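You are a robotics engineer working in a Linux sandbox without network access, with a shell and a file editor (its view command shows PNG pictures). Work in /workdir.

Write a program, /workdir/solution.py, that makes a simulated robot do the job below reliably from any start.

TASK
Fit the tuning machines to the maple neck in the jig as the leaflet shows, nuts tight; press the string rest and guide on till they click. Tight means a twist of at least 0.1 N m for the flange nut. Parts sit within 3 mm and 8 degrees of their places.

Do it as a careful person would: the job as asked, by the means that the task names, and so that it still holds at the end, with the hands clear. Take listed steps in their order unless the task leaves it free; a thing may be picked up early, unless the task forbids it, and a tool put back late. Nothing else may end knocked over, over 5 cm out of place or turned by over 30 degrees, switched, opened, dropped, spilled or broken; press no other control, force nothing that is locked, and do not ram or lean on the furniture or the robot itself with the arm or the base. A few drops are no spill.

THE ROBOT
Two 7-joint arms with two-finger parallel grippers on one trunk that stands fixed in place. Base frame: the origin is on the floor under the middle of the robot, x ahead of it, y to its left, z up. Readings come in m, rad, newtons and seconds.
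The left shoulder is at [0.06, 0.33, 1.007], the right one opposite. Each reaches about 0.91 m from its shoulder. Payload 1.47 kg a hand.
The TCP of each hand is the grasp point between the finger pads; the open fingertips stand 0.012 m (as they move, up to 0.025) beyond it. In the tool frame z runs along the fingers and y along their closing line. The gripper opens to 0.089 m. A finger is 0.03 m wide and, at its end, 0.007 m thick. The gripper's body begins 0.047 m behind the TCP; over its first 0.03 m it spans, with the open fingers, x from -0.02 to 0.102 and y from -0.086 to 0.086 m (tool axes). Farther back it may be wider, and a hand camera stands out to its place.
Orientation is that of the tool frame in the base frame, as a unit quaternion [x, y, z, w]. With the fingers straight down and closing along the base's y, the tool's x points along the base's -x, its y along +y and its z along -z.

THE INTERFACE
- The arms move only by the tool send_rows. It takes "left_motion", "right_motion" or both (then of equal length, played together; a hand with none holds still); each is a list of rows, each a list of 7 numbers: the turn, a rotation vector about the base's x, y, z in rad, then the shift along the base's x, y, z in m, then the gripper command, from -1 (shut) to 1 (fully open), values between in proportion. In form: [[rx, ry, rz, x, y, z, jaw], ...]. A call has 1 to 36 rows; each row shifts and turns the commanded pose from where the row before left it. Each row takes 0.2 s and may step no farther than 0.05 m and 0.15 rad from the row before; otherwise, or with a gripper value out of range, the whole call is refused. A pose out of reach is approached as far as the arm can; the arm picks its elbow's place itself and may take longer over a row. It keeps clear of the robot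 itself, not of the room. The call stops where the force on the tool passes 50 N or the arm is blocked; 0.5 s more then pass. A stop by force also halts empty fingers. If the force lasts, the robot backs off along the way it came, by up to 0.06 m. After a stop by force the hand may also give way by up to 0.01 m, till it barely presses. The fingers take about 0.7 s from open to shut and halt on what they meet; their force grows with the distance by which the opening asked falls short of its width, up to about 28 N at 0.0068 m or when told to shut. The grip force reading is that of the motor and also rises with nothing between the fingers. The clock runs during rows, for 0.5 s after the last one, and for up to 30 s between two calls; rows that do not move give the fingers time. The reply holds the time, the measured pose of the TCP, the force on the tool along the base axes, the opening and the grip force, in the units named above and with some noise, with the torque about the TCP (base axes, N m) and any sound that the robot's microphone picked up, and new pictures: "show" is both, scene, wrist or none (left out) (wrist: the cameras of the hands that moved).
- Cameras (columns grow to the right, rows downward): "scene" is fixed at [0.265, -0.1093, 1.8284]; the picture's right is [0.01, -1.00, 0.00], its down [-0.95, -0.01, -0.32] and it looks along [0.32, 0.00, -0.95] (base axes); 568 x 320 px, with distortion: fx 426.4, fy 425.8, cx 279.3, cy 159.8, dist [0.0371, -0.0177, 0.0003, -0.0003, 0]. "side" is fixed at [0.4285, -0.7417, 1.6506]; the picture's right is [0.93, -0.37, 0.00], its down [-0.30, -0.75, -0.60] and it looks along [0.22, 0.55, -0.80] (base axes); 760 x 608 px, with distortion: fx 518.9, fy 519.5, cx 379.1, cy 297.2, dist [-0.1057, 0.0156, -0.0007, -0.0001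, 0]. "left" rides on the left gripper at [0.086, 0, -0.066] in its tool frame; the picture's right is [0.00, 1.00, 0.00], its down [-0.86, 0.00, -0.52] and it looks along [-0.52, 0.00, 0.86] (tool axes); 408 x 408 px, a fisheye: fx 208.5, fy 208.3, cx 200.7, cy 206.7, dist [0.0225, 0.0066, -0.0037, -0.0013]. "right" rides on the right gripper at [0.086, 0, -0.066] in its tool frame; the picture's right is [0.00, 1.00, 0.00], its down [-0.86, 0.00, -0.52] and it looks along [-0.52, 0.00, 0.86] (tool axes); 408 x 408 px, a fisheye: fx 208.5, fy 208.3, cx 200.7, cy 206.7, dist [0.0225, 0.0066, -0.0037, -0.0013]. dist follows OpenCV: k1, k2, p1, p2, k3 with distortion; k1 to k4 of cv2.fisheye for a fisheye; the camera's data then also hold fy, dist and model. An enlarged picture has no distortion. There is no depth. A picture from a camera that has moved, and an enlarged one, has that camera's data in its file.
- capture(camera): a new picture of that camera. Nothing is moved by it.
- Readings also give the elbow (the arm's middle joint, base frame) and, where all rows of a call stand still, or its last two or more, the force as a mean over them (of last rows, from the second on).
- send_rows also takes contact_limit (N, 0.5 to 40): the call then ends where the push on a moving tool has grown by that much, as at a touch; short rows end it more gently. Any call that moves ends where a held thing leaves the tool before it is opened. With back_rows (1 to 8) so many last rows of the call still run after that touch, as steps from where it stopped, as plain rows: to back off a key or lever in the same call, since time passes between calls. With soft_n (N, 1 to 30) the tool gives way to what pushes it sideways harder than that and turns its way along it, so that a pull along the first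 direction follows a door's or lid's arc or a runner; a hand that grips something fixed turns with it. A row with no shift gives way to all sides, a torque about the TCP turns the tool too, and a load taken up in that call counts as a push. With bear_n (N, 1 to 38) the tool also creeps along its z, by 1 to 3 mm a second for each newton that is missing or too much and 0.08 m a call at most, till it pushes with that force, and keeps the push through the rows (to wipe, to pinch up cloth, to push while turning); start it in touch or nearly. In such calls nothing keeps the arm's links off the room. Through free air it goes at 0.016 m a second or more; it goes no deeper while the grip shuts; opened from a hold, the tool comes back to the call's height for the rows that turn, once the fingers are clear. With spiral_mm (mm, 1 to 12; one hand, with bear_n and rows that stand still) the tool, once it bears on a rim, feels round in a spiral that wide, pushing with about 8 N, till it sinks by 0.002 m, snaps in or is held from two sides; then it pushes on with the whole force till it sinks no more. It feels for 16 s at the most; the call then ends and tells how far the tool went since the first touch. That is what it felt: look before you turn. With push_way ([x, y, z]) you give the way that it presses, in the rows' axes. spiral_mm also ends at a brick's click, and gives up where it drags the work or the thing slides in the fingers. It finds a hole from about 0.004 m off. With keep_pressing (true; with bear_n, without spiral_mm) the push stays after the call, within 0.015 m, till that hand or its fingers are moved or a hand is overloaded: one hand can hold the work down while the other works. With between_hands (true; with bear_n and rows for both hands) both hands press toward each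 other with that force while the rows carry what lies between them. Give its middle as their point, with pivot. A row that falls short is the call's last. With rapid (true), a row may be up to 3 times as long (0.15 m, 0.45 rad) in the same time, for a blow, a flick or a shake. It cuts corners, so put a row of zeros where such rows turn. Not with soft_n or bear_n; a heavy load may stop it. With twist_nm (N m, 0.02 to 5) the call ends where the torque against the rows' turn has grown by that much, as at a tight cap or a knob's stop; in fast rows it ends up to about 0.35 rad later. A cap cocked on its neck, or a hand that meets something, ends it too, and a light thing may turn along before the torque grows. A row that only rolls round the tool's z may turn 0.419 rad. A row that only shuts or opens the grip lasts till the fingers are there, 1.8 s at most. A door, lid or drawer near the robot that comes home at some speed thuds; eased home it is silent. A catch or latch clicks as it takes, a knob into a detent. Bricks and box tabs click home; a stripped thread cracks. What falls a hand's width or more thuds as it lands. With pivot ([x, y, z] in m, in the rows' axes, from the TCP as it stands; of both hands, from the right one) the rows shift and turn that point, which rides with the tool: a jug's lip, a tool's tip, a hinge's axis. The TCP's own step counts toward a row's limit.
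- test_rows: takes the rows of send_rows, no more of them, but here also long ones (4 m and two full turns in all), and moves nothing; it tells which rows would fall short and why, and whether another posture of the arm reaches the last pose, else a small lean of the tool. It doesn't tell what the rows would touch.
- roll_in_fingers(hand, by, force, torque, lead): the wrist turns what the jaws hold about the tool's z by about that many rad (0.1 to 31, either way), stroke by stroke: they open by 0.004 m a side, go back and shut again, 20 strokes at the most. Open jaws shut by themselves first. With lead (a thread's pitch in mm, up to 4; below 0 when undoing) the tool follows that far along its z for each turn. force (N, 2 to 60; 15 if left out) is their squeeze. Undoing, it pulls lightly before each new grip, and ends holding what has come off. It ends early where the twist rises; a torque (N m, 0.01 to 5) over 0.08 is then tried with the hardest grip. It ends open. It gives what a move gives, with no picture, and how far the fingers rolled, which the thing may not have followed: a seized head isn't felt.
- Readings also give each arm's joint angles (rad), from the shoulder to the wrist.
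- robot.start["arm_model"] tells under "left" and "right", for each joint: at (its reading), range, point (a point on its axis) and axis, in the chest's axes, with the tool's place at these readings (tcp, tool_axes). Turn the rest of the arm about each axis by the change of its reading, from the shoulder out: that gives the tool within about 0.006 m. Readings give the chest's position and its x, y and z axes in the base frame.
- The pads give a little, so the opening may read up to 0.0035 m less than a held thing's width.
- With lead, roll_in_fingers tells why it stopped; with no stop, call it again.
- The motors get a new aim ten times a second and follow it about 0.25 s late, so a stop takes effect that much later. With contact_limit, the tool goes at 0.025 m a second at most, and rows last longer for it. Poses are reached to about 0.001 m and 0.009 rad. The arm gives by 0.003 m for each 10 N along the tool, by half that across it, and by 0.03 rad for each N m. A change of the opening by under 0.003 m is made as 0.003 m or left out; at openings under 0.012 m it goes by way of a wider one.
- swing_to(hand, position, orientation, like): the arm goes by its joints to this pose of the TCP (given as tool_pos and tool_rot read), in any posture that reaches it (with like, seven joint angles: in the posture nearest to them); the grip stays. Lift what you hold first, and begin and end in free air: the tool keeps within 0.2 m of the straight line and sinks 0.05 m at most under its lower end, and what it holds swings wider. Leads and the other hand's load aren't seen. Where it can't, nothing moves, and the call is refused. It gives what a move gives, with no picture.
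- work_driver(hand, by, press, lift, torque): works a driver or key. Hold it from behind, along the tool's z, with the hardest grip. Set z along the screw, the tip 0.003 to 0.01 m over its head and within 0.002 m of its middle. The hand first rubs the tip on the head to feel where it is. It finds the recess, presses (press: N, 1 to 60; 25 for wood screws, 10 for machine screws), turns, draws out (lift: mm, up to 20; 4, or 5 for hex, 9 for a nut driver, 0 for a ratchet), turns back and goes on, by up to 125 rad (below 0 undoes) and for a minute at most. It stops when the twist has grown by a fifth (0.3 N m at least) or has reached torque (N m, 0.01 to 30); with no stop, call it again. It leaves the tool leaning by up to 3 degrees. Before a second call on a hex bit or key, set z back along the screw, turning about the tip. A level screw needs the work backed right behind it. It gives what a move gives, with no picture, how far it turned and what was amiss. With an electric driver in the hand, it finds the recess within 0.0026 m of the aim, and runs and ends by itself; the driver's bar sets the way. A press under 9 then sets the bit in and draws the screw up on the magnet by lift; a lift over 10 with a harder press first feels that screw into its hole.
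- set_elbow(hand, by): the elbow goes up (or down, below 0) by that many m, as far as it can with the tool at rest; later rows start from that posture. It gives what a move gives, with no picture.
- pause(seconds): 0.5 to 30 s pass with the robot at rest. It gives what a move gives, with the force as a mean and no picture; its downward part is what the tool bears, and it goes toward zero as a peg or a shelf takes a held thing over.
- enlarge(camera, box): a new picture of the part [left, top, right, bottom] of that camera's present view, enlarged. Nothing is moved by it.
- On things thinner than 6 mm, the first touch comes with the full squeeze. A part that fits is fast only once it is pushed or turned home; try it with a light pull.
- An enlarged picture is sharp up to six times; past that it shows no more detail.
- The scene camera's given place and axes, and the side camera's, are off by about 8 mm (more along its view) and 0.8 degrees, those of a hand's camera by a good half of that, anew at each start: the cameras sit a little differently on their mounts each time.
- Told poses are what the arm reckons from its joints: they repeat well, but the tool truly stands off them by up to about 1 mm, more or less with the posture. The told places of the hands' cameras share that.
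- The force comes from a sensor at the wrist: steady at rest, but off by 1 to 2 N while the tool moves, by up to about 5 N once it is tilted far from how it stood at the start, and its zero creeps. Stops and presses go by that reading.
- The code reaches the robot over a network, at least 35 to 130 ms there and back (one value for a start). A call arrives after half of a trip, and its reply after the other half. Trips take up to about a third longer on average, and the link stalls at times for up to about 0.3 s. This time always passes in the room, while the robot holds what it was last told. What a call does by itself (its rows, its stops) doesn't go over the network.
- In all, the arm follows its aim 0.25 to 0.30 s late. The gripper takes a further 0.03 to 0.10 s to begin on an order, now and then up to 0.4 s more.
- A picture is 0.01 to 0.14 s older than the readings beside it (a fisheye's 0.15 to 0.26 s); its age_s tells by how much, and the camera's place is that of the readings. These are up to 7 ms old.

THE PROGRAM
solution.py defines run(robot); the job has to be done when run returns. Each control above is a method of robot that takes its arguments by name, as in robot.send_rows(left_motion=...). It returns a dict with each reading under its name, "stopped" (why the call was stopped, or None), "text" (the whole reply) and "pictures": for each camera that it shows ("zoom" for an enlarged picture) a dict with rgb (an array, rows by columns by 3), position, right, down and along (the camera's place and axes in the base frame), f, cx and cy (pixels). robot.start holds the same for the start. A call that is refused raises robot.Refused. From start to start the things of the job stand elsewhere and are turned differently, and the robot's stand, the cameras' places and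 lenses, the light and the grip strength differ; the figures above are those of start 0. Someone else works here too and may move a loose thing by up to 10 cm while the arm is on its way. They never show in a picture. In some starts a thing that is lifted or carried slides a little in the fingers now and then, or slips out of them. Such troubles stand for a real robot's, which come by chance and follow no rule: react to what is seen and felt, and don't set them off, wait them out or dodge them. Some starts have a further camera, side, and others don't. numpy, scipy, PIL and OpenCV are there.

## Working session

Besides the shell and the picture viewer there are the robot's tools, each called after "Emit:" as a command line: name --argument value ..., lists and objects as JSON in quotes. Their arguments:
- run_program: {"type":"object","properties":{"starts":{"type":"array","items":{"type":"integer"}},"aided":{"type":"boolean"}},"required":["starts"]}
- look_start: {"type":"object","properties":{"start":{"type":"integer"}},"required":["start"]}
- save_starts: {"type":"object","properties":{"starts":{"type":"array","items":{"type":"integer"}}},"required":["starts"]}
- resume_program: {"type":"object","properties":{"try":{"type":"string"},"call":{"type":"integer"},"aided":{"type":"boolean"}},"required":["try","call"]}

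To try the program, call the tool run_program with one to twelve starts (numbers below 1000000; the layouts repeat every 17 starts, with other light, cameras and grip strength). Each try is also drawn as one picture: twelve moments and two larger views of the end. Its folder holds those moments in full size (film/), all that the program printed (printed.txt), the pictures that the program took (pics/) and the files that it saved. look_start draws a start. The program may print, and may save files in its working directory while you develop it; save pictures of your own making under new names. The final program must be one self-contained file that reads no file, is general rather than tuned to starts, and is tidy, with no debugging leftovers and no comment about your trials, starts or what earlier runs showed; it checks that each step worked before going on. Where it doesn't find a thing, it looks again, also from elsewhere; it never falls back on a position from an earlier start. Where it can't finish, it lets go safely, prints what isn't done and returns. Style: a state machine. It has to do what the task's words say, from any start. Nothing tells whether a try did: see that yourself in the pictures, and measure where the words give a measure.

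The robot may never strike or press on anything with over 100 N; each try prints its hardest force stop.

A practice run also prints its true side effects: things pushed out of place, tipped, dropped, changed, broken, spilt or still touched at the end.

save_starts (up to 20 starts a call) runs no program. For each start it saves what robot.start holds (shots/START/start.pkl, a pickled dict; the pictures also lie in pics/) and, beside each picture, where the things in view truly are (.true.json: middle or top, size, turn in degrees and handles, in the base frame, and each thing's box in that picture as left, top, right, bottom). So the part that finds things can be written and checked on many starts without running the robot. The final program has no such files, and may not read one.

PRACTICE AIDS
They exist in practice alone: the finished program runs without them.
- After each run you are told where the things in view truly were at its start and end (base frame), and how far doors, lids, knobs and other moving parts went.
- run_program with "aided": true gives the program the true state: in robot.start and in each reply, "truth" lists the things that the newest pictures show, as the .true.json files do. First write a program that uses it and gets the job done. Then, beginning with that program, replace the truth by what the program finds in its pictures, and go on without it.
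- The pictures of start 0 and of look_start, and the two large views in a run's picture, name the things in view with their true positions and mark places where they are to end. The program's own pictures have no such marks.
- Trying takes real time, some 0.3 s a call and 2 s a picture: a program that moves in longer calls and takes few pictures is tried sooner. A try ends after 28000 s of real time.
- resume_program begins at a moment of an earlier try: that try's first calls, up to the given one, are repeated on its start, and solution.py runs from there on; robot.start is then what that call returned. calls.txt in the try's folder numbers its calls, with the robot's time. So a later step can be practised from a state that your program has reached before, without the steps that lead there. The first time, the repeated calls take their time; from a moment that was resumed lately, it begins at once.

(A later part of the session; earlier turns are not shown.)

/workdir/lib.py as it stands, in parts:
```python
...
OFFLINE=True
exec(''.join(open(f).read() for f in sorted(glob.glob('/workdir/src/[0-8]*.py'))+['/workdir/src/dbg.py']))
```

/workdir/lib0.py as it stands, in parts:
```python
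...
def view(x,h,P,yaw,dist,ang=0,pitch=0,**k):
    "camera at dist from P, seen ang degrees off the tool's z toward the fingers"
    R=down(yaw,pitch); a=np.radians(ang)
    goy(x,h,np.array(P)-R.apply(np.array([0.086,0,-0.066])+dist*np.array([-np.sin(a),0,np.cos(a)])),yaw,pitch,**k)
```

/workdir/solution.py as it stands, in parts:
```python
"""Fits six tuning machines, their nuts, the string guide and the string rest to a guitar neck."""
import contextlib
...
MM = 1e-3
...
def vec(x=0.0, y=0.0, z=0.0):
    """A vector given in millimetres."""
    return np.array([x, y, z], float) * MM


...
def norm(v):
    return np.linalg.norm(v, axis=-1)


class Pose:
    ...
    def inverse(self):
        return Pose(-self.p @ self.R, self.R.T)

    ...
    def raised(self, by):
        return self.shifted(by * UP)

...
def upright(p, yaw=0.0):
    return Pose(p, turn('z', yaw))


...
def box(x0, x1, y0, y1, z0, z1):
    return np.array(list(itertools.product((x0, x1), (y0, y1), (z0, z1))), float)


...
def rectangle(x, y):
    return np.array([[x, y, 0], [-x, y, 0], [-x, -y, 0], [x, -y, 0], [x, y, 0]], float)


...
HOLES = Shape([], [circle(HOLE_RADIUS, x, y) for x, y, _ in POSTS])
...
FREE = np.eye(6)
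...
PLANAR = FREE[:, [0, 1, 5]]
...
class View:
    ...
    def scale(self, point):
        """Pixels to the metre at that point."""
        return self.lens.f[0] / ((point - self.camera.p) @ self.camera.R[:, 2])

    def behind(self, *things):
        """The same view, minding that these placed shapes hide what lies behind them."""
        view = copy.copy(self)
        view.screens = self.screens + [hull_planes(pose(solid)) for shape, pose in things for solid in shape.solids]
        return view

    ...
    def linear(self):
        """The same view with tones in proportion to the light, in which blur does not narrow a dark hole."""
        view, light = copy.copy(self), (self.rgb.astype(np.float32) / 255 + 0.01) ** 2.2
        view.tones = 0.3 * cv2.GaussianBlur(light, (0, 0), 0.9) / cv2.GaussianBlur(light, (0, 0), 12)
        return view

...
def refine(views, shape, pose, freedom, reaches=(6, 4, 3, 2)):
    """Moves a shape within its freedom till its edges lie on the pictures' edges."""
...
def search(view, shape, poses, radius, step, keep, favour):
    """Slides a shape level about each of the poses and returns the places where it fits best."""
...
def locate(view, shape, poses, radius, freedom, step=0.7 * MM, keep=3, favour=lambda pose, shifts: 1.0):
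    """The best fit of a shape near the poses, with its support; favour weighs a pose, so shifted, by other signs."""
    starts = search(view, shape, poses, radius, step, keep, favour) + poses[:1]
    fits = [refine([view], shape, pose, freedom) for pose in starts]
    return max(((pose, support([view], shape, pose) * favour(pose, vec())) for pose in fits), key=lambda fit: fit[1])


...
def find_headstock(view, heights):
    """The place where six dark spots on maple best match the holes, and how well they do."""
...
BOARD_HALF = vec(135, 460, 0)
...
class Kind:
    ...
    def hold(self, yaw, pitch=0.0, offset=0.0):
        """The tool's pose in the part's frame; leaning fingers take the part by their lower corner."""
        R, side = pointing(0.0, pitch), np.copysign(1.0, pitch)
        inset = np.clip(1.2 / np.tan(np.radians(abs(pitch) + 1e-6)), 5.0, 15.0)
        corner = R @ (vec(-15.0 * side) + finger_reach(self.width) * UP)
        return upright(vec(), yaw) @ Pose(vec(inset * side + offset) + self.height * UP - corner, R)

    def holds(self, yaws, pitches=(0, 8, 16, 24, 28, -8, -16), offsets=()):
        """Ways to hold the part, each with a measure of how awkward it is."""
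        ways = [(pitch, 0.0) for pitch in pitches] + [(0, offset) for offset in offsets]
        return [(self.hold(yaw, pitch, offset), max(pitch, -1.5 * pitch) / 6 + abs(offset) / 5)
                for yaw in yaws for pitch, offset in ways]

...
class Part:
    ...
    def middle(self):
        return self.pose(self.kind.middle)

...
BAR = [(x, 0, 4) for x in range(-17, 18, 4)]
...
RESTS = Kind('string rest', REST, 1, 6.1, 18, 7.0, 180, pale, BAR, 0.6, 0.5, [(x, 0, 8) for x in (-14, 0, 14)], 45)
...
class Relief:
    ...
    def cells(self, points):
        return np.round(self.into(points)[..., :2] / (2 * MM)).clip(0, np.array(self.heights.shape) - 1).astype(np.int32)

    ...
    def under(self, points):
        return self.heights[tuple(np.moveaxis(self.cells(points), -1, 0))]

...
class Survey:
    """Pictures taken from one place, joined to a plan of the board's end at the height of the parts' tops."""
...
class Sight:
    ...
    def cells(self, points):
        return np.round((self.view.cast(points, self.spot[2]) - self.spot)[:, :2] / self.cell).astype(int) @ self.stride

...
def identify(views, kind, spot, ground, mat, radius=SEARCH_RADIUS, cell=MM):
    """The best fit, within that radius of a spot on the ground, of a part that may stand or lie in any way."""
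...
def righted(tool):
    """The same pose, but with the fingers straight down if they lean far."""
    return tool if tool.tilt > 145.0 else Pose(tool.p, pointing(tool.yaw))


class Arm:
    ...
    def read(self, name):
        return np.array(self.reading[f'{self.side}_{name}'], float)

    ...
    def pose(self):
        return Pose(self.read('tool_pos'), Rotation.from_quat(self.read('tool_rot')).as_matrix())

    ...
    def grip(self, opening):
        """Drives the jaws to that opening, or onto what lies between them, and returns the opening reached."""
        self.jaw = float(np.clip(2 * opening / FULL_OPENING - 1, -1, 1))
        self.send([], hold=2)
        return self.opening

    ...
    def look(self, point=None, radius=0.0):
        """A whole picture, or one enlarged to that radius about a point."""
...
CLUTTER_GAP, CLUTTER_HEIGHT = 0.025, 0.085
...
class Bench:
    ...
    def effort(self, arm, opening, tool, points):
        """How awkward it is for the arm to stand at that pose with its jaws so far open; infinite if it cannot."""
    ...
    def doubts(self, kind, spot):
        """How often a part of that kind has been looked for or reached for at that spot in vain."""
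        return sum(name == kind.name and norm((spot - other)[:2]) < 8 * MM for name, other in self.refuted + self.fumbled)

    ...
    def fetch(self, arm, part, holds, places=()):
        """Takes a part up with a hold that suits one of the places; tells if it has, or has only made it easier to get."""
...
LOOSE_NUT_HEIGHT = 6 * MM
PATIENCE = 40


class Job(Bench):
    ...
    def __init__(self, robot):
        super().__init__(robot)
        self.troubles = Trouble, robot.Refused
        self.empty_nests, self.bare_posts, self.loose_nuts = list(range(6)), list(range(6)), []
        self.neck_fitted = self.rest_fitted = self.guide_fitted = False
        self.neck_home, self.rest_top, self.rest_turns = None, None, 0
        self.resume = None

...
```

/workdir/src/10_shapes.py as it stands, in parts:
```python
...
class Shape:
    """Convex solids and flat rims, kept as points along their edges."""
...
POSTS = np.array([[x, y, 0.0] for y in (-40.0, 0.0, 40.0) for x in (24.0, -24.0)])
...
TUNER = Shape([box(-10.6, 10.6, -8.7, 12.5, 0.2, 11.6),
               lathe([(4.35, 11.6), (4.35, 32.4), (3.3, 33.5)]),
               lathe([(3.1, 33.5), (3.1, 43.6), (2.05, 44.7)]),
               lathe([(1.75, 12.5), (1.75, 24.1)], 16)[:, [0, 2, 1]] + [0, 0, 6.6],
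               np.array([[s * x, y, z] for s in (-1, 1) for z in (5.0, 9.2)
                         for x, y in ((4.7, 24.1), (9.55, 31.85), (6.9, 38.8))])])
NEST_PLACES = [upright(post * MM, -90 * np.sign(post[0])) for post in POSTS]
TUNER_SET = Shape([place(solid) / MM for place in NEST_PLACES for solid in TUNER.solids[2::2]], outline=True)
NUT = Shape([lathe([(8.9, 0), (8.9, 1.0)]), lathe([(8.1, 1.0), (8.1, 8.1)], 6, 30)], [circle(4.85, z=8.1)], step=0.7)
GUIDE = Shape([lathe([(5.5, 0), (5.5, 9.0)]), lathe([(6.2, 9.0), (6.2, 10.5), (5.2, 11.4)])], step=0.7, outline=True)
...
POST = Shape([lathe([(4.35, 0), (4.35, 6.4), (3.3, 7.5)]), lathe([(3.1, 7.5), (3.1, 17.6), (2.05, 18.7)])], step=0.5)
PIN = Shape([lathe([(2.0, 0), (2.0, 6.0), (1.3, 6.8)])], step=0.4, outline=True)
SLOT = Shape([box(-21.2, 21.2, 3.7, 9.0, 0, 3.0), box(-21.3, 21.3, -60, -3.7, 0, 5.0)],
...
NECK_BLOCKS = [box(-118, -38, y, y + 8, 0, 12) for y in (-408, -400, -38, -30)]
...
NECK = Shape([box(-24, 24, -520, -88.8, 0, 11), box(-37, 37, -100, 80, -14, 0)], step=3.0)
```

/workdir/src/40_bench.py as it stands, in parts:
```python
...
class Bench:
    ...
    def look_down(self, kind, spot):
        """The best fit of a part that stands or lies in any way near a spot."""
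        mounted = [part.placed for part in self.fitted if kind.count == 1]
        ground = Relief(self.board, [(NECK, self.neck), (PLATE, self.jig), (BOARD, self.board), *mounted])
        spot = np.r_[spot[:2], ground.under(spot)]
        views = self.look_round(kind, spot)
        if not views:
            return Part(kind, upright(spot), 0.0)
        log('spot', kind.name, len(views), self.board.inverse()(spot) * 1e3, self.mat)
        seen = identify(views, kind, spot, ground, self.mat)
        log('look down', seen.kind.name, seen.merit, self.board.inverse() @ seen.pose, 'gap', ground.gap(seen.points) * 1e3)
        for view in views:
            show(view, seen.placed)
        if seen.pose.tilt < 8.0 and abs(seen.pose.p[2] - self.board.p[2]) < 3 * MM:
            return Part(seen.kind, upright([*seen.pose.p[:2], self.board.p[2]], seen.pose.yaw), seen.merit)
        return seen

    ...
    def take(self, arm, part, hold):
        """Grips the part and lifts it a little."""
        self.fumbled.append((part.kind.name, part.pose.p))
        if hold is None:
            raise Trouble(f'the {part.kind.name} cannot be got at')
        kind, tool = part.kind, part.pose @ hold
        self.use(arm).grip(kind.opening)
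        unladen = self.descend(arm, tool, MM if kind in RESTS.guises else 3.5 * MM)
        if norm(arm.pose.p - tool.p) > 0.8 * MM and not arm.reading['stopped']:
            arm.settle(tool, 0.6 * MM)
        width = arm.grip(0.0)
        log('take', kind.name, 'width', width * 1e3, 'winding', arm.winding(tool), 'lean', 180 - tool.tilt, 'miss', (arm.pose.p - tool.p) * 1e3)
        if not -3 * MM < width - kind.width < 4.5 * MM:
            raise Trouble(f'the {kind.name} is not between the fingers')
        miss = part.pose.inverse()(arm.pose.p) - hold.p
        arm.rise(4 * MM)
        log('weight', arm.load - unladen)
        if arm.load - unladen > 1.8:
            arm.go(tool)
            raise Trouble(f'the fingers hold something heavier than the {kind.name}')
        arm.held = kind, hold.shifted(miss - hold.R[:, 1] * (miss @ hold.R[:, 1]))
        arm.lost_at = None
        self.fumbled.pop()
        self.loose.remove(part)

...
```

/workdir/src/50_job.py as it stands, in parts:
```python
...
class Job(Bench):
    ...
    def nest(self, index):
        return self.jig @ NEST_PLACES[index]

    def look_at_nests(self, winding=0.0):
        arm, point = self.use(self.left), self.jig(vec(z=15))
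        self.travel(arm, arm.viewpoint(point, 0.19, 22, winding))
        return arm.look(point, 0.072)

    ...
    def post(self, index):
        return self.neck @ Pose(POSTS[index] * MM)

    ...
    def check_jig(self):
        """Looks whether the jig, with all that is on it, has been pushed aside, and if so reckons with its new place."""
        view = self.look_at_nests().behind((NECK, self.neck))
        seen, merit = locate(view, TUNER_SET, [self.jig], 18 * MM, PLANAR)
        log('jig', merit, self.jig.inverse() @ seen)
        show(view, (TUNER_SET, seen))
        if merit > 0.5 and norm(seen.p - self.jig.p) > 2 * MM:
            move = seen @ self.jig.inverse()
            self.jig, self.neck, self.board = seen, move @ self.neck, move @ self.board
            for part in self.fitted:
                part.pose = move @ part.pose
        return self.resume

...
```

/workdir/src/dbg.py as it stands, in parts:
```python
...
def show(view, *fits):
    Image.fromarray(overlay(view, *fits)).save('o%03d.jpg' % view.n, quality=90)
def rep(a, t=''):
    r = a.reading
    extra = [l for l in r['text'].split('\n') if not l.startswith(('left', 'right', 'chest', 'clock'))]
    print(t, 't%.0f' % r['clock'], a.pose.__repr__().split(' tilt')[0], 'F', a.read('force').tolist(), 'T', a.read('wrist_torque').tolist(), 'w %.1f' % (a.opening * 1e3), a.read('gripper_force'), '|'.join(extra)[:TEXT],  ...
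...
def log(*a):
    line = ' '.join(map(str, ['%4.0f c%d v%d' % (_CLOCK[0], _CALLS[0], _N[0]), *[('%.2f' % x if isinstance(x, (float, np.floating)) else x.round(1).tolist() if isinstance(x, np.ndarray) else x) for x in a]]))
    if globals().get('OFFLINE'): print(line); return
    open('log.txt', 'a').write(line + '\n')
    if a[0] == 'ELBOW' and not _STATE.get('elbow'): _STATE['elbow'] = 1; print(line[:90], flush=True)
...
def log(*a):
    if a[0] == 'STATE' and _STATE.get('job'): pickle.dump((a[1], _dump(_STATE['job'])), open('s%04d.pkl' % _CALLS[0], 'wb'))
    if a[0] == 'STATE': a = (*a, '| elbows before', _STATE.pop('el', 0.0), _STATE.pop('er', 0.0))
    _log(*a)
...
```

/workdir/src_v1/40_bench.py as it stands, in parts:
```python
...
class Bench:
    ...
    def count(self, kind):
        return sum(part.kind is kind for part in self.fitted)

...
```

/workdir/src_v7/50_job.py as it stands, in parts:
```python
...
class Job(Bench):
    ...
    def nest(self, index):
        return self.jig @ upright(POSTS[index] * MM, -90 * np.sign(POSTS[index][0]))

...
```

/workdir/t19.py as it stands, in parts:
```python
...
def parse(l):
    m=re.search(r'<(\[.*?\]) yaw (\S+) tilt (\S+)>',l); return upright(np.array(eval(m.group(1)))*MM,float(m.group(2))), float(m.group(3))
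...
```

View /tmp/m.png

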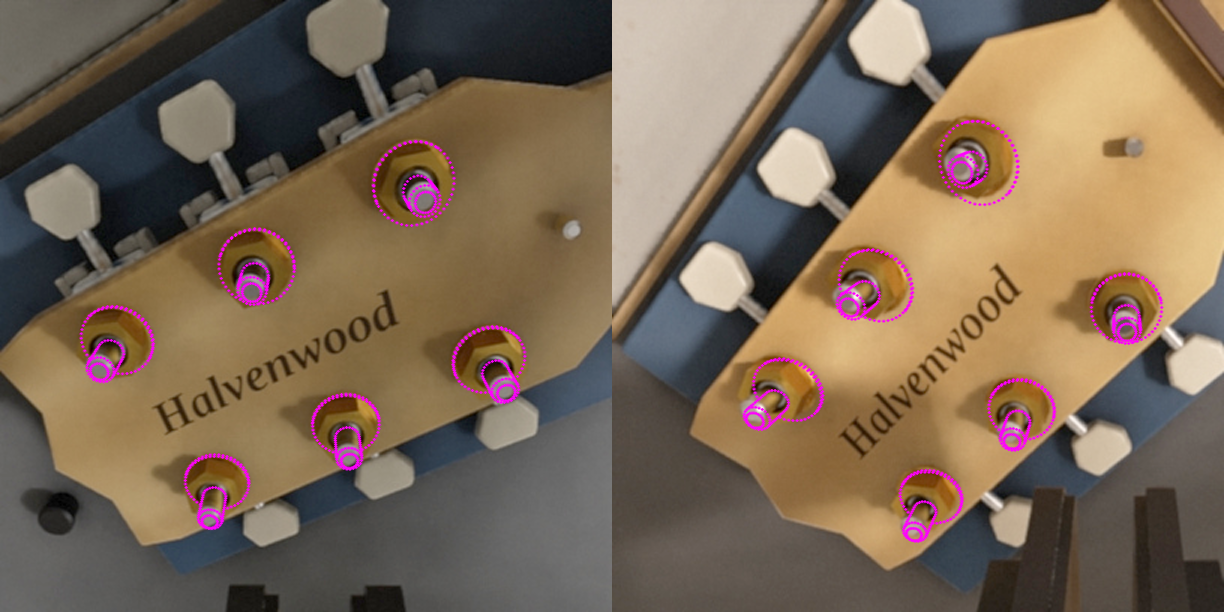

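```bash
cd /workdir; python3 - <<'E'
def sub(f,a,b):
    s=open(f).read(); assert s.count(a)==1,(f,a,s.count(a)); open(f,'w').write(s.replace(a,b))
sub('src/10_shapes.py',"""NEST_PLACES = [upright(post * MM, -90 * np.sign(post[0])) for post in POSTS]
TUNER_SET = Shape([place(solid) / MM for place in NEST_PLACES for solid in TUNER.solids[2::2]], outline=True)
""","")
sub('src/10_shapes.py',"""PIN = Shape(""","""POST_TOPS = Shape([POST.solids[1] / MM + post for post in POSTS], step=0.7)
PIN = Shape(""")
sub('src/50_job.py',"self.jig @ NEST_PLACES[index]","self.jig @ upright(POSTS[index] * MM, -90 * np.sign(POSTS[index][0]))")
sub('src/50_job.py','''        view = self.look_at_nests().behind((NECK, self.neck))
        seen, merit = locate(view, TUNER_SET, [self.jig], 18 * MM, PLANAR)
        log('jig', merit, self.jig.inverse() @ seen)
        show(view, (TUNER_SET, seen))
        if merit > 0.5 and norm(seen.p - self.jig.p) > 2 * MM:
            move = seen @ self.jig.inverse()
            self.jig, self.neck, self.board = seen, move @ self.neck, move @ self.board
''','''        seen, merit = locate(self.look_at_nests(), POST_TOPS, [self.neck], 18 * MM, PLANAR)
        log('jig', merit, self.neck.inverse() @ seen)
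        if merit > 0.47 and norm(seen.p - self.neck.p) > 2.5 * MM:
            move = seen @ self.neck.inverse()
            self.jig, self.neck, self.board = move @ self.jig, seen, move @ self.board
''')
sub('src/40_bench.py',"""        for view in views:
            show(view, seen.placed)
""","""        show_all(views, seen.placed)
""")
sub('src/50_job.py',"""        width = arm.grip(0.0)
        log('heel', width * 1e3,""","""        arm.grip(0.0)
        log('heel', arm.opening * 1e3,""")
sub('src/dbg.py',"def rep(a","def show_all(views, *fits):\n    for view in views: show(view, *fits)\ndef rep(a")
E
cat > final.sh <<'E'
#!/bin/bash
# final.sh : the program without its development aids
cat src/[0-8]*.py | grep -v -E '^\s*(log|show|show_all)\(' > /tmp/final.py
python3 - <<'PY'
import ast,re,collections
src=open('/tmp/final.py').read().rstrip('\n')+'\n'; t=ast.parse(src); open('/workdir/solution.py','w').write(src)
L=src.split('\n'); print(len(L),'lines; longest',max(map(len,L)),'over 120:',sum(len(l)>120 for l in L))
assert not re.search(r'\b(log|show|show_all)\(',src)
for f in ast.walk(t):
    if isinstance(f,ast.FunctionDef):
        st={n.id for n in ast.walk(f) if isinstance(n,ast.Name) and isinstance(n.ctx,ast.Store)}|{a.arg for a in f.args.args}
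        ld={n.id for n in ast.walk(f) if isinstance(n,ast.Name) and isinstance(n.ctx,ast.Load)}
        if st-ld-{'_','self'}: print('unused in',f.name,st-ld-{'_','self'})
words=collections.Counter(re.findall(r'[A-Za-z_]\w*',re.sub(r'""".*?"""','',src,flags=re.S)))
names=[n.name for n in ast.walk(t) if isinstance(n,(ast.FunctionDef,ast.ClassDef))]+[x.id for n in t.body if isinstance(n,ast.Assign) for x in ast.walk(n) if isinstance(x,ast.Name)]+[n.attr for n in ast.walk(t) if isinstance(n,ast.Attribute) and isinstance(n.ctx,ast.Store)]
print('used once:',sorted({n for n in names if words[n]<2 and not n.startswith('__')}))
import builtins
defined=set(dir(builtins))|{n.id for n in ast.walk(t) if isinstance(n,ast.Name) and isinstance(n.ctx,ast.Store)}|set(names)|{a.arg for n in ast.walk(t) if isinstance(n,ast.arguments) for a in n.args+([n.vararg] if n.vararg else [])+([n.kwarg] if n.kwarg else [])}|{(a.asname or a.name) for n in ast.walk(t) if isinstance(n,(ast.Import,ast.ImportFrom)) for a in n.names}|{n.name for n in ast.walk(t) if isinstance(n,ast.ExceptHandler)}
print('undefined:',{n.id for n in ast.walk(t) if isinstance(n,ast.Name)}-defined)
PY
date
E
chmod +x final.sh; ./final.sh; awk 'length>120{print FILENAME": "FNR": "length}' src/[0-8]*.py | wc -l;  awk 'length>120{print FNR": "$0}' solution.py
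```

```text
2143 lines; longest 151 over 120: 37
used once: []
undefined: set()
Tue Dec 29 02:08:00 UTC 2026
42
200: BOARD = Shape([box(-135, 135, -460, 460, -9, 0), *NECK_BLOCKS], [rectangle(135 - d, 460 - d) for d in (5, 10, 15)], step=3.0)
332:     return np.interp(opening / MM, (0, 8, 14, 30, 42, 55, 70, 89), (24.4, 25.0, 25.2, 25.0, 23.8, 21.9, 18.9, 12.1)) * MM
340:               np.r_[box(-11, 11, half, half + 14, tip - 14, tip - 13), box(-11, 11, half, half + 17, tip - 45, tip - 44)],
545:         """The pitch that brings the part, so held, nearest to upright with the hand off the ground; the tilt left then."""
555:     """A part where it was seen, and how surely: from a merit of 1 on beyond doubt. A stray does not stand on the mat."""
588: CROSSWISE_RESTS = Kind('string rest', FLAT_REST, 1, 8.7, 22, 2.0, 180, pale, BAR, waists=[(x, 0, 3.5) for x in (-14, 0, 14)])
607:         for solid in sorted((pose(solid) for shape, pose in things for solid in shape.solids), key=lambda s: s[:, 2].max()):
611:         return np.round(self.into(points)[..., :2] / (2 * MM)).clip(0, np.array(self.heights.shape) - 1).astype(np.int32)
668:         """Up to so many parts of that kind on or close by the board, the clearest first, but none at the spots to avoid.
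694:     """The spots of a level plan at which the later picture shows something new but the known shapes, with their sizes."""
761:         """How well a part so turned matches with its middle in each of these cells: by edges along, across and colour."""
768:         sums = [self.edges.take(cells[side, None] + middles, mode='clip').sum(0) / (side.sum() + 2) for side in (along, ~along)]
793:         pose = refine(views, guise.shape, pose, FREE, np.ceil(np.maximum(np.array([3.5, 2.5, 1.7, 1.2, 0.8]) * cell, 0.8 * MM) * views[0].scale(spot)))
815:         fits.append(identify(views, kind, np.r_[best.middle[:2], ground.under(best.middle)], ground, mat, 6 * MM, 0.4 * MM))
1029:             data = self.robot.enlarge(camera=self.side, box=[x - half, y - half, x + half, y + half])['pictures']['zoom']
1091:         vias = [Pose([*self.board(vec(x, y))[:2], end.p[2]], righted(end).R) for x in range(-95, 96, 30) for y in range(170, 451, 35)]
1093:         clear = list(itertools.takewhile(lambda pose: walls.under(pose(held)).max() < self.board.p[2] + 13 * MM, poses[1:]))
1148:         overhang = np.minimum((hand - BOARD_HALF)[:, :2].max(1) - CLUTTER_GAP, CLUTTER_HEIGHT - hand[:, 2]).max(initial=0.0)
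1184:         return sum(name == kind.name and norm((spot - other)[:2]) < 8 * MM for name, other in self.refuted + self.fumbled)
1203:         survey = Survey([self.left.look(self.board(vec(x, y)), 0.097) for x in (-75, 75) for y in (260, 410)], self.board)
1264:         """Makes sure of a part and its pose: from close by, and from several sides if it is a stray or there is a doubt."""
1277:         self.loose = [part for part in self.loose if part.sure or norm(seen.points - part.middle).min() > 4 * MM] + [seen]
1282:         """Where a lost part may be: under where it slipped, where the bench has changed, where the survey hints at one."""
1305:             return (-12.0 if part.stray else min(effort(part), 20.0) - 4 * part.merit) + 30 * self.doubts(kind, part.pose.p)
1377:                         if taker.reaches((place @ hold).raised(0.04)) and taker.slack(place @ hold) > 0.025), default=np.inf)
1409:                     holds.append((hold, tilt / 8 + 8 * (tilt > 40) + abs(pitch) / 10 + abs(offset) / 8 + 8 / depth + 15 * skew))
1421:             room = np.mean([min(hindrances.query(points[::9] + share * shift)[0].min(), 12 * MM) for share in (0.2, 0.5, 1.0)])
1461:         """Takes a part up with a hold that suits one of the places; tells if it has, or has only made it easier to get."""
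1552:         """Turns on by small steps till the twist has thrice stood well over what is asked; tells whether it is tight."""
1628:             match, self.neck = find_headstock(self.left.look(guess.p, 0.085), guess.p[2] + np.arange(-0.04, 0.041, 0.01))
1676:             return all(norm((part.points - place)[:, :2]).min() > 0.02 for part in self.loose), norm(place - self.left.shoulder)
1759:         neck, merit = locate(view.linear(), HOLES, [expected.raised(z * MM) for z in (0, -4, 4, -8, -14, -20)], 6 * MM, FREE)
1872:         """Brings the held part over a post or pin near that point; returns the tool's pose with the part at its foot."""
1926:             return self.adjust_rest if self.fetch(self.right, part, RESTS.holds((0, 180), pitches=[0])) else self.take_rest
1967:         """Counts the held rest, which looks the same when turned end for end, that way round which is like that hold."""
2097:         """Looks whether the jig, with all that is on it, has been pushed aside, and if so reckons with its new place."""
2108:         return {self.calibrate_left: self.find_work, self.calibrate_right: self.find_work, self.find_jig: self.find_work,
```

```bash
cd /workdir; python3 - <<'E'
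import glob
F=sorted(glob.glob('src/[0-8]*.py'))
def sub(a,b):
    hits=[f for f in F if a in open(f).read()]; assert len(hits)==1,(a,hits)
    s=open(hits[0]).read(); assert s.count(a)==1,a; open(hits[0],'w').write(s.replace(a,b))
sub("*NECK_BLOCKS], [rectangle(","*NECK_BLOCKS],\n              [rectangle(")
sub("    return np.interp(opening / MM, (0, 8, 14, 30, 42, 55, 70, 89), (24.4, 25.0, 25.2, 25.0, 23.8, 21.9, 18.9, 12.1)) * MM",
    "    openings, reaches = (0, 8, 14, 30, 42, 55, 70, 89), (24.4, 25.0, 25.2, 25.0, 23.8, 21.9, 18.9, 12.1)\n    return np.interp(opening / MM, openings, reaches) * MM")
sub("tip - 14, tip - 13), box(","tip - 14, tip - 13),\n                    box(")
sub("The pitch that brings the part, so held, nearest to upright with the hand off the ground; the tilt left then.","The pitch that best rights the part, so held, with the hand off the ground, and the tilt that is left.")
sub("A part where it was seen, and how surely: from a merit of 1 on beyond doubt. A stray does not stand on the mat.","A part where it was seen; a merit of 1 or more is beyond doubt. A stray does not stand on the mat.")
sub("pale, BAR, waists=[(x, 0, 3.5)","pale, BAR,\n                       waists=[(x, 0, 3.5)")
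sub("        for solid in sorted((pose(solid) for shape, pose in things for solid in shape.solids), key=lambda s: s[:, 2].max()):",
    "        solids = [pose(solid) for shape, pose in things for solid in shape.solids]\n        for solid in sorted(solids, key=lambda corners: corners[:, 2].max()):")
sub("        return np.round(self.into(points)[..., :2] / (2 * MM)).clip(0, np.array(self.heights.shape) - 1).astype(np.int32)",
    "        cells = np.round(self.into(points)[..., :2] / (2 * MM))\n        return cells.clip(0, np.array(self.heights.shape) - 1).astype(np.int32)")
sub("the clearest first, but none at the spots to avoid.","the clearest first, none at the spots to avoid.")
sub("The spots of a level plan at which the later picture shows something new but the known shapes, with their sizes.","The sizes and spots, in a level plan, of what is new in the later picture, apart from the known shapes.")
sub("How well a part so turned matches with its middle in each of these cells: by edges along, across and colour.","How well a part so turned matches with its middle in each cell: by edges along, across and colour.")
sub("/ (side.sum() + 2) for side in (along, ~along)]","/ (side.sum() + 2)\n                for side in (along, ~along)]")
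sub("        pose = refine(views, guise.shape, pose, FREE, np.ceil(np.maximum(np.array([3.5, 2.5, 1.7, 1.2, 0.8]) * cell, 0.8 * MM) * views[0].scale(spot)))",
    "        reaches = np.maximum(np.array([3.5, 2.5, 1.7, 1.2, 0.8]) * cell, 0.8 * MM)\n        pose = refine(views, guise.shape, pose, FREE, np.ceil(reaches * views[0].scale(spot)))")
sub("        fits.append(identify(views, kind, np.r_[best.middle[:2], ground.under(best.middle)], ground, mat, 6 * MM, 0.4 * MM))",
    "        foot = np.r_[best.middle[:2], ground.under(best.middle)]\n        fits.append(identify(views, kind, foot, ground, mat, 6 * MM, 0.4 * MM))")
sub("            data = self.robot.enlarge(camera=self.side, box=[x - half, y - half, x + half, y + half])['pictures']['zoom']",
    "            reply = self.robot.enlarge(camera=self.side, box=[x - half, y - half, x + half, y + half])\n            data = reply['pictures']['zoom']")
sub("righted(end).R) for x in range(-95","righted(end).R)\n                for x in range(-95")
sub("        clear = list(itertools.takewhile(lambda pose: walls.under(pose(held)).max() < self.board.p[2] + 13 * MM, poses[1:]))",
    "        low = self.board.p[2] + 13 * MM\n        clear = list(itertools.takewhile(lambda pose: walls.under(pose(held)).max() < low, poses[1:]))")
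sub("        overhang = np.minimum((hand - BOARD_HALF)[:, :2].max(1) - CLUTTER_GAP, CLUTTER_HEIGHT - hand[:, 2]).max(initial=0.0)",
    "        outside = (hand - BOARD_HALF)[:, :2].max(1) - CLUTTER_GAP\n        overhang = np.minimum(outside, CLUTTER_HEIGHT - hand[:, 2]).max(initial=0.0)")
sub("< 8 * MM for name, other in self.refuted + self.fumbled)","< 8 * MM\n                   for name, other in self.refuted + self.fumbled)")
sub("        survey = Survey([self.left.look(self.board(vec(x, y)), 0.097) for x in (-75, 75) for y in (260, 410)], self.board)",
    "        views = [self.left.look(self.board(vec(x, y)), 0.097) for x in (-75, 75) for y in (260, 410)]\n        survey = Survey(views, self.board)")
sub("Makes sure of a part and its pose: from close by, and from several sides if it is a stray or there is a doubt.","Makes sure of a part and its pose: from close by, and from several sides for a stray or in doubt.")
sub("part.middle).min() > 4 * MM] + [seen]","part.middle).min() > 4 * MM]\n        self.loose.append(seen)")
sub("Where a lost part may be: under where it slipped, where the bench has changed, where the survey hints at one.","Where a lost part may be: where it slipped, where the bench has changed, where the survey hints at one.")
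sub("            return (-12.0 if part.stray else min(effort(part), 20.0) - 4 * part.merit) + 30 * self.doubts(kind, part.pose.p)",
    "            bother = -12.0 if part.stray else min(effort(part), 20.0) - 4 * part.merit\n            return bother + 30 * self.doubts(kind, part.pose.p)")
sub("> 0.025), default=np.inf)","> 0.025),\n                       default=np.inf)")
sub("                    holds.append((hold, tilt / 8 + 8 * (tilt > 40) + abs(pitch) / 10 + abs(offset) / 8 + 8 / depth + 15 * skew))",
    "                    awkward = abs(pitch) / 10 + abs(offset) / 8 + 8 / depth + 15 * skew\n                    holds.append((hold, tilt / 8 + 8 * (tilt > 40) + awkward))")
sub("12 * MM) for share in (0.2, 0.5, 1.0)])","12 * MM)\n                            for share in (0.2, 0.5, 1.0)])")
sub("Takes a part up with a hold that suits one of the places; tells if it has, or has only made it easier to get.","Takes a part up with a hold that suits one of the places; False if it has only been made easier to get.")
sub("Turns on by small steps till the twist has thrice stood well over what is asked; tells whether it is tight.","Turns on by small steps till the twist has thrice stood well over what is asked; tells if it is tight.")
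sub("            match, self.neck = find_headstock(self.left.look(guess.p, 0.085), guess.p[2] + np.arange(-0.04, 0.041, 0.01))",
    "            heights = guess.p[2] + np.arange(-0.04, 0.041, 0.01)\n            match, self.neck = find_headstock(self.left.look(guess.p, 0.085), heights)")
sub("            return all(norm((part.points - place)[:, :2]).min() > 0.02 for part in self.loose), norm(place - self.left.shoulder)",
    "            free = all(norm((part.points - place)[:, :2]).min() > 0.02 for part in self.loose)\n            return free, norm(place - self.left.shoulder)")
sub("        neck, merit = locate(view.linear(), HOLES, [expected.raised(z * MM) for z in (0, -4, 4, -8, -14, -20)], 6 * MM, FREE)",
    "        trials = [expected.raised(z * MM) for z in (0, -4, 4, -8, -14, -20)]\n        neck, merit = locate(view.linear(), HOLES, trials, 6 * MM, FREE)")
sub("Brings the held part over a post or pin near that point; returns the tool's pose with the part at its foot.","Brings the held part over a post or pin near that point; returns the tool's pose with the part on it.")
sub("            return self.adjust_rest if self.fetch(self.right, part, RESTS.holds((0, 180), pitches=[0])) else self.take_rest",
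    "            holds = RESTS.holds((0, 180), pitches=[0])\n            return self.adjust_rest if self.fetch(self.right, part, holds) else self.take_rest")
sub("Counts the held rest, which looks the same when turned end for end, that way round which is like that hold.","The rest looks the same when turned end for end: counts it as held the way round that is like that hold.")
sub("Looks whether the jig, with all that is on it, has been pushed aside, and if so reckons with its new place.","Looks whether the jig, with all that is on it, has been pushed aside, and if so takes its new place.")
sub("""        return {self.calibrate_left: self.find_work, self.calibrate_right: self.find_work, self.find_jig: self.find_work,
                self.seat_tuner: self.check_nests, self.take_neck: self.check_nests, self.lower_neck: self.check_nests,
                self.centre_heel: self.check_neck, self.set_nut: self.take_nut, self.pass_rest: self.take_rest,
                self.adjust_rest: self.take_rest, self.seat_rest: self.take_rest,
                self.turn_rest: self.take_rest, self.set_guide: self.take_guide,
                self.recover: self.resume, self.check_jig: self.resume}.get(state, state)
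""","""        fallbacks = ((self.find_work, [self.calibrate_left, self.calibrate_right, self.find_jig]),
                     (self.check_nests, [self.seat_tuner, self.take_neck, self.lower_neck]),
                     (self.check_neck, [self.centre_heel]),
                     (self.take_nut, [self.set_nut]),
                     (self.take_rest, [self.pass_rest, self.adjust_rest, self.seat_rest, self.turn_rest]),
                     (self.take_guide, [self.set_guide]),
                     (self.resume, [self.recover, self.check_jig]))
        return next((fallback for fallback, states in fallbacks if state in states), state)
""")
sub("self.troubles = Trouble, robot.Refused","self.troubles = Trouble, robot.Refused, ValueError")
sub("PATIENCE = 40\n","PATIENCE = 60    # states in a row that may pass without headway\n")
sub('"""Fits six tuning machines, their nuts, the string guide and the string rest to a guitar neck."""',
'''"""Fits six tuning machines, their nuts, the string rest and the string guide to a guitar neck.

The work follows the leaflet: tuners into the jig's nests, the neck over their posts, the nuts on and tight, then the
rest and the guide pressed home. Things are found by fitting their shapes to pictures from the hands' cameras.
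The state machine is the class Job at the end of the file.
"""''')
E
./final.sh; awk 'length>120{print FNR": "$0}' solution.py; grep -n "#" solution.py | grep -v "# ---" | cut -c1-150
```

```text
2174 lines; longest 120 over 120: 0
used once: []
undefined: set()
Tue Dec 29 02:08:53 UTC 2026
179:# The jig's frame lies on its plate amid the nests, the neck's on the headstock amid the holes;
180:# y runs toward the headstock's end. A part's frame lies in the middle of its foot.
1524:STROKES = (0, 240), (6, 120), (10, 60), (14, 60), (18, 60), (24, 60)    # the tool's pitch and its turn, in degrees
1525:LAST_STROKES = 120    # their turn keeps the wrist off the ends of its range under load
1623:PATIENCE = 60    # states in a row that may pass without headway
```

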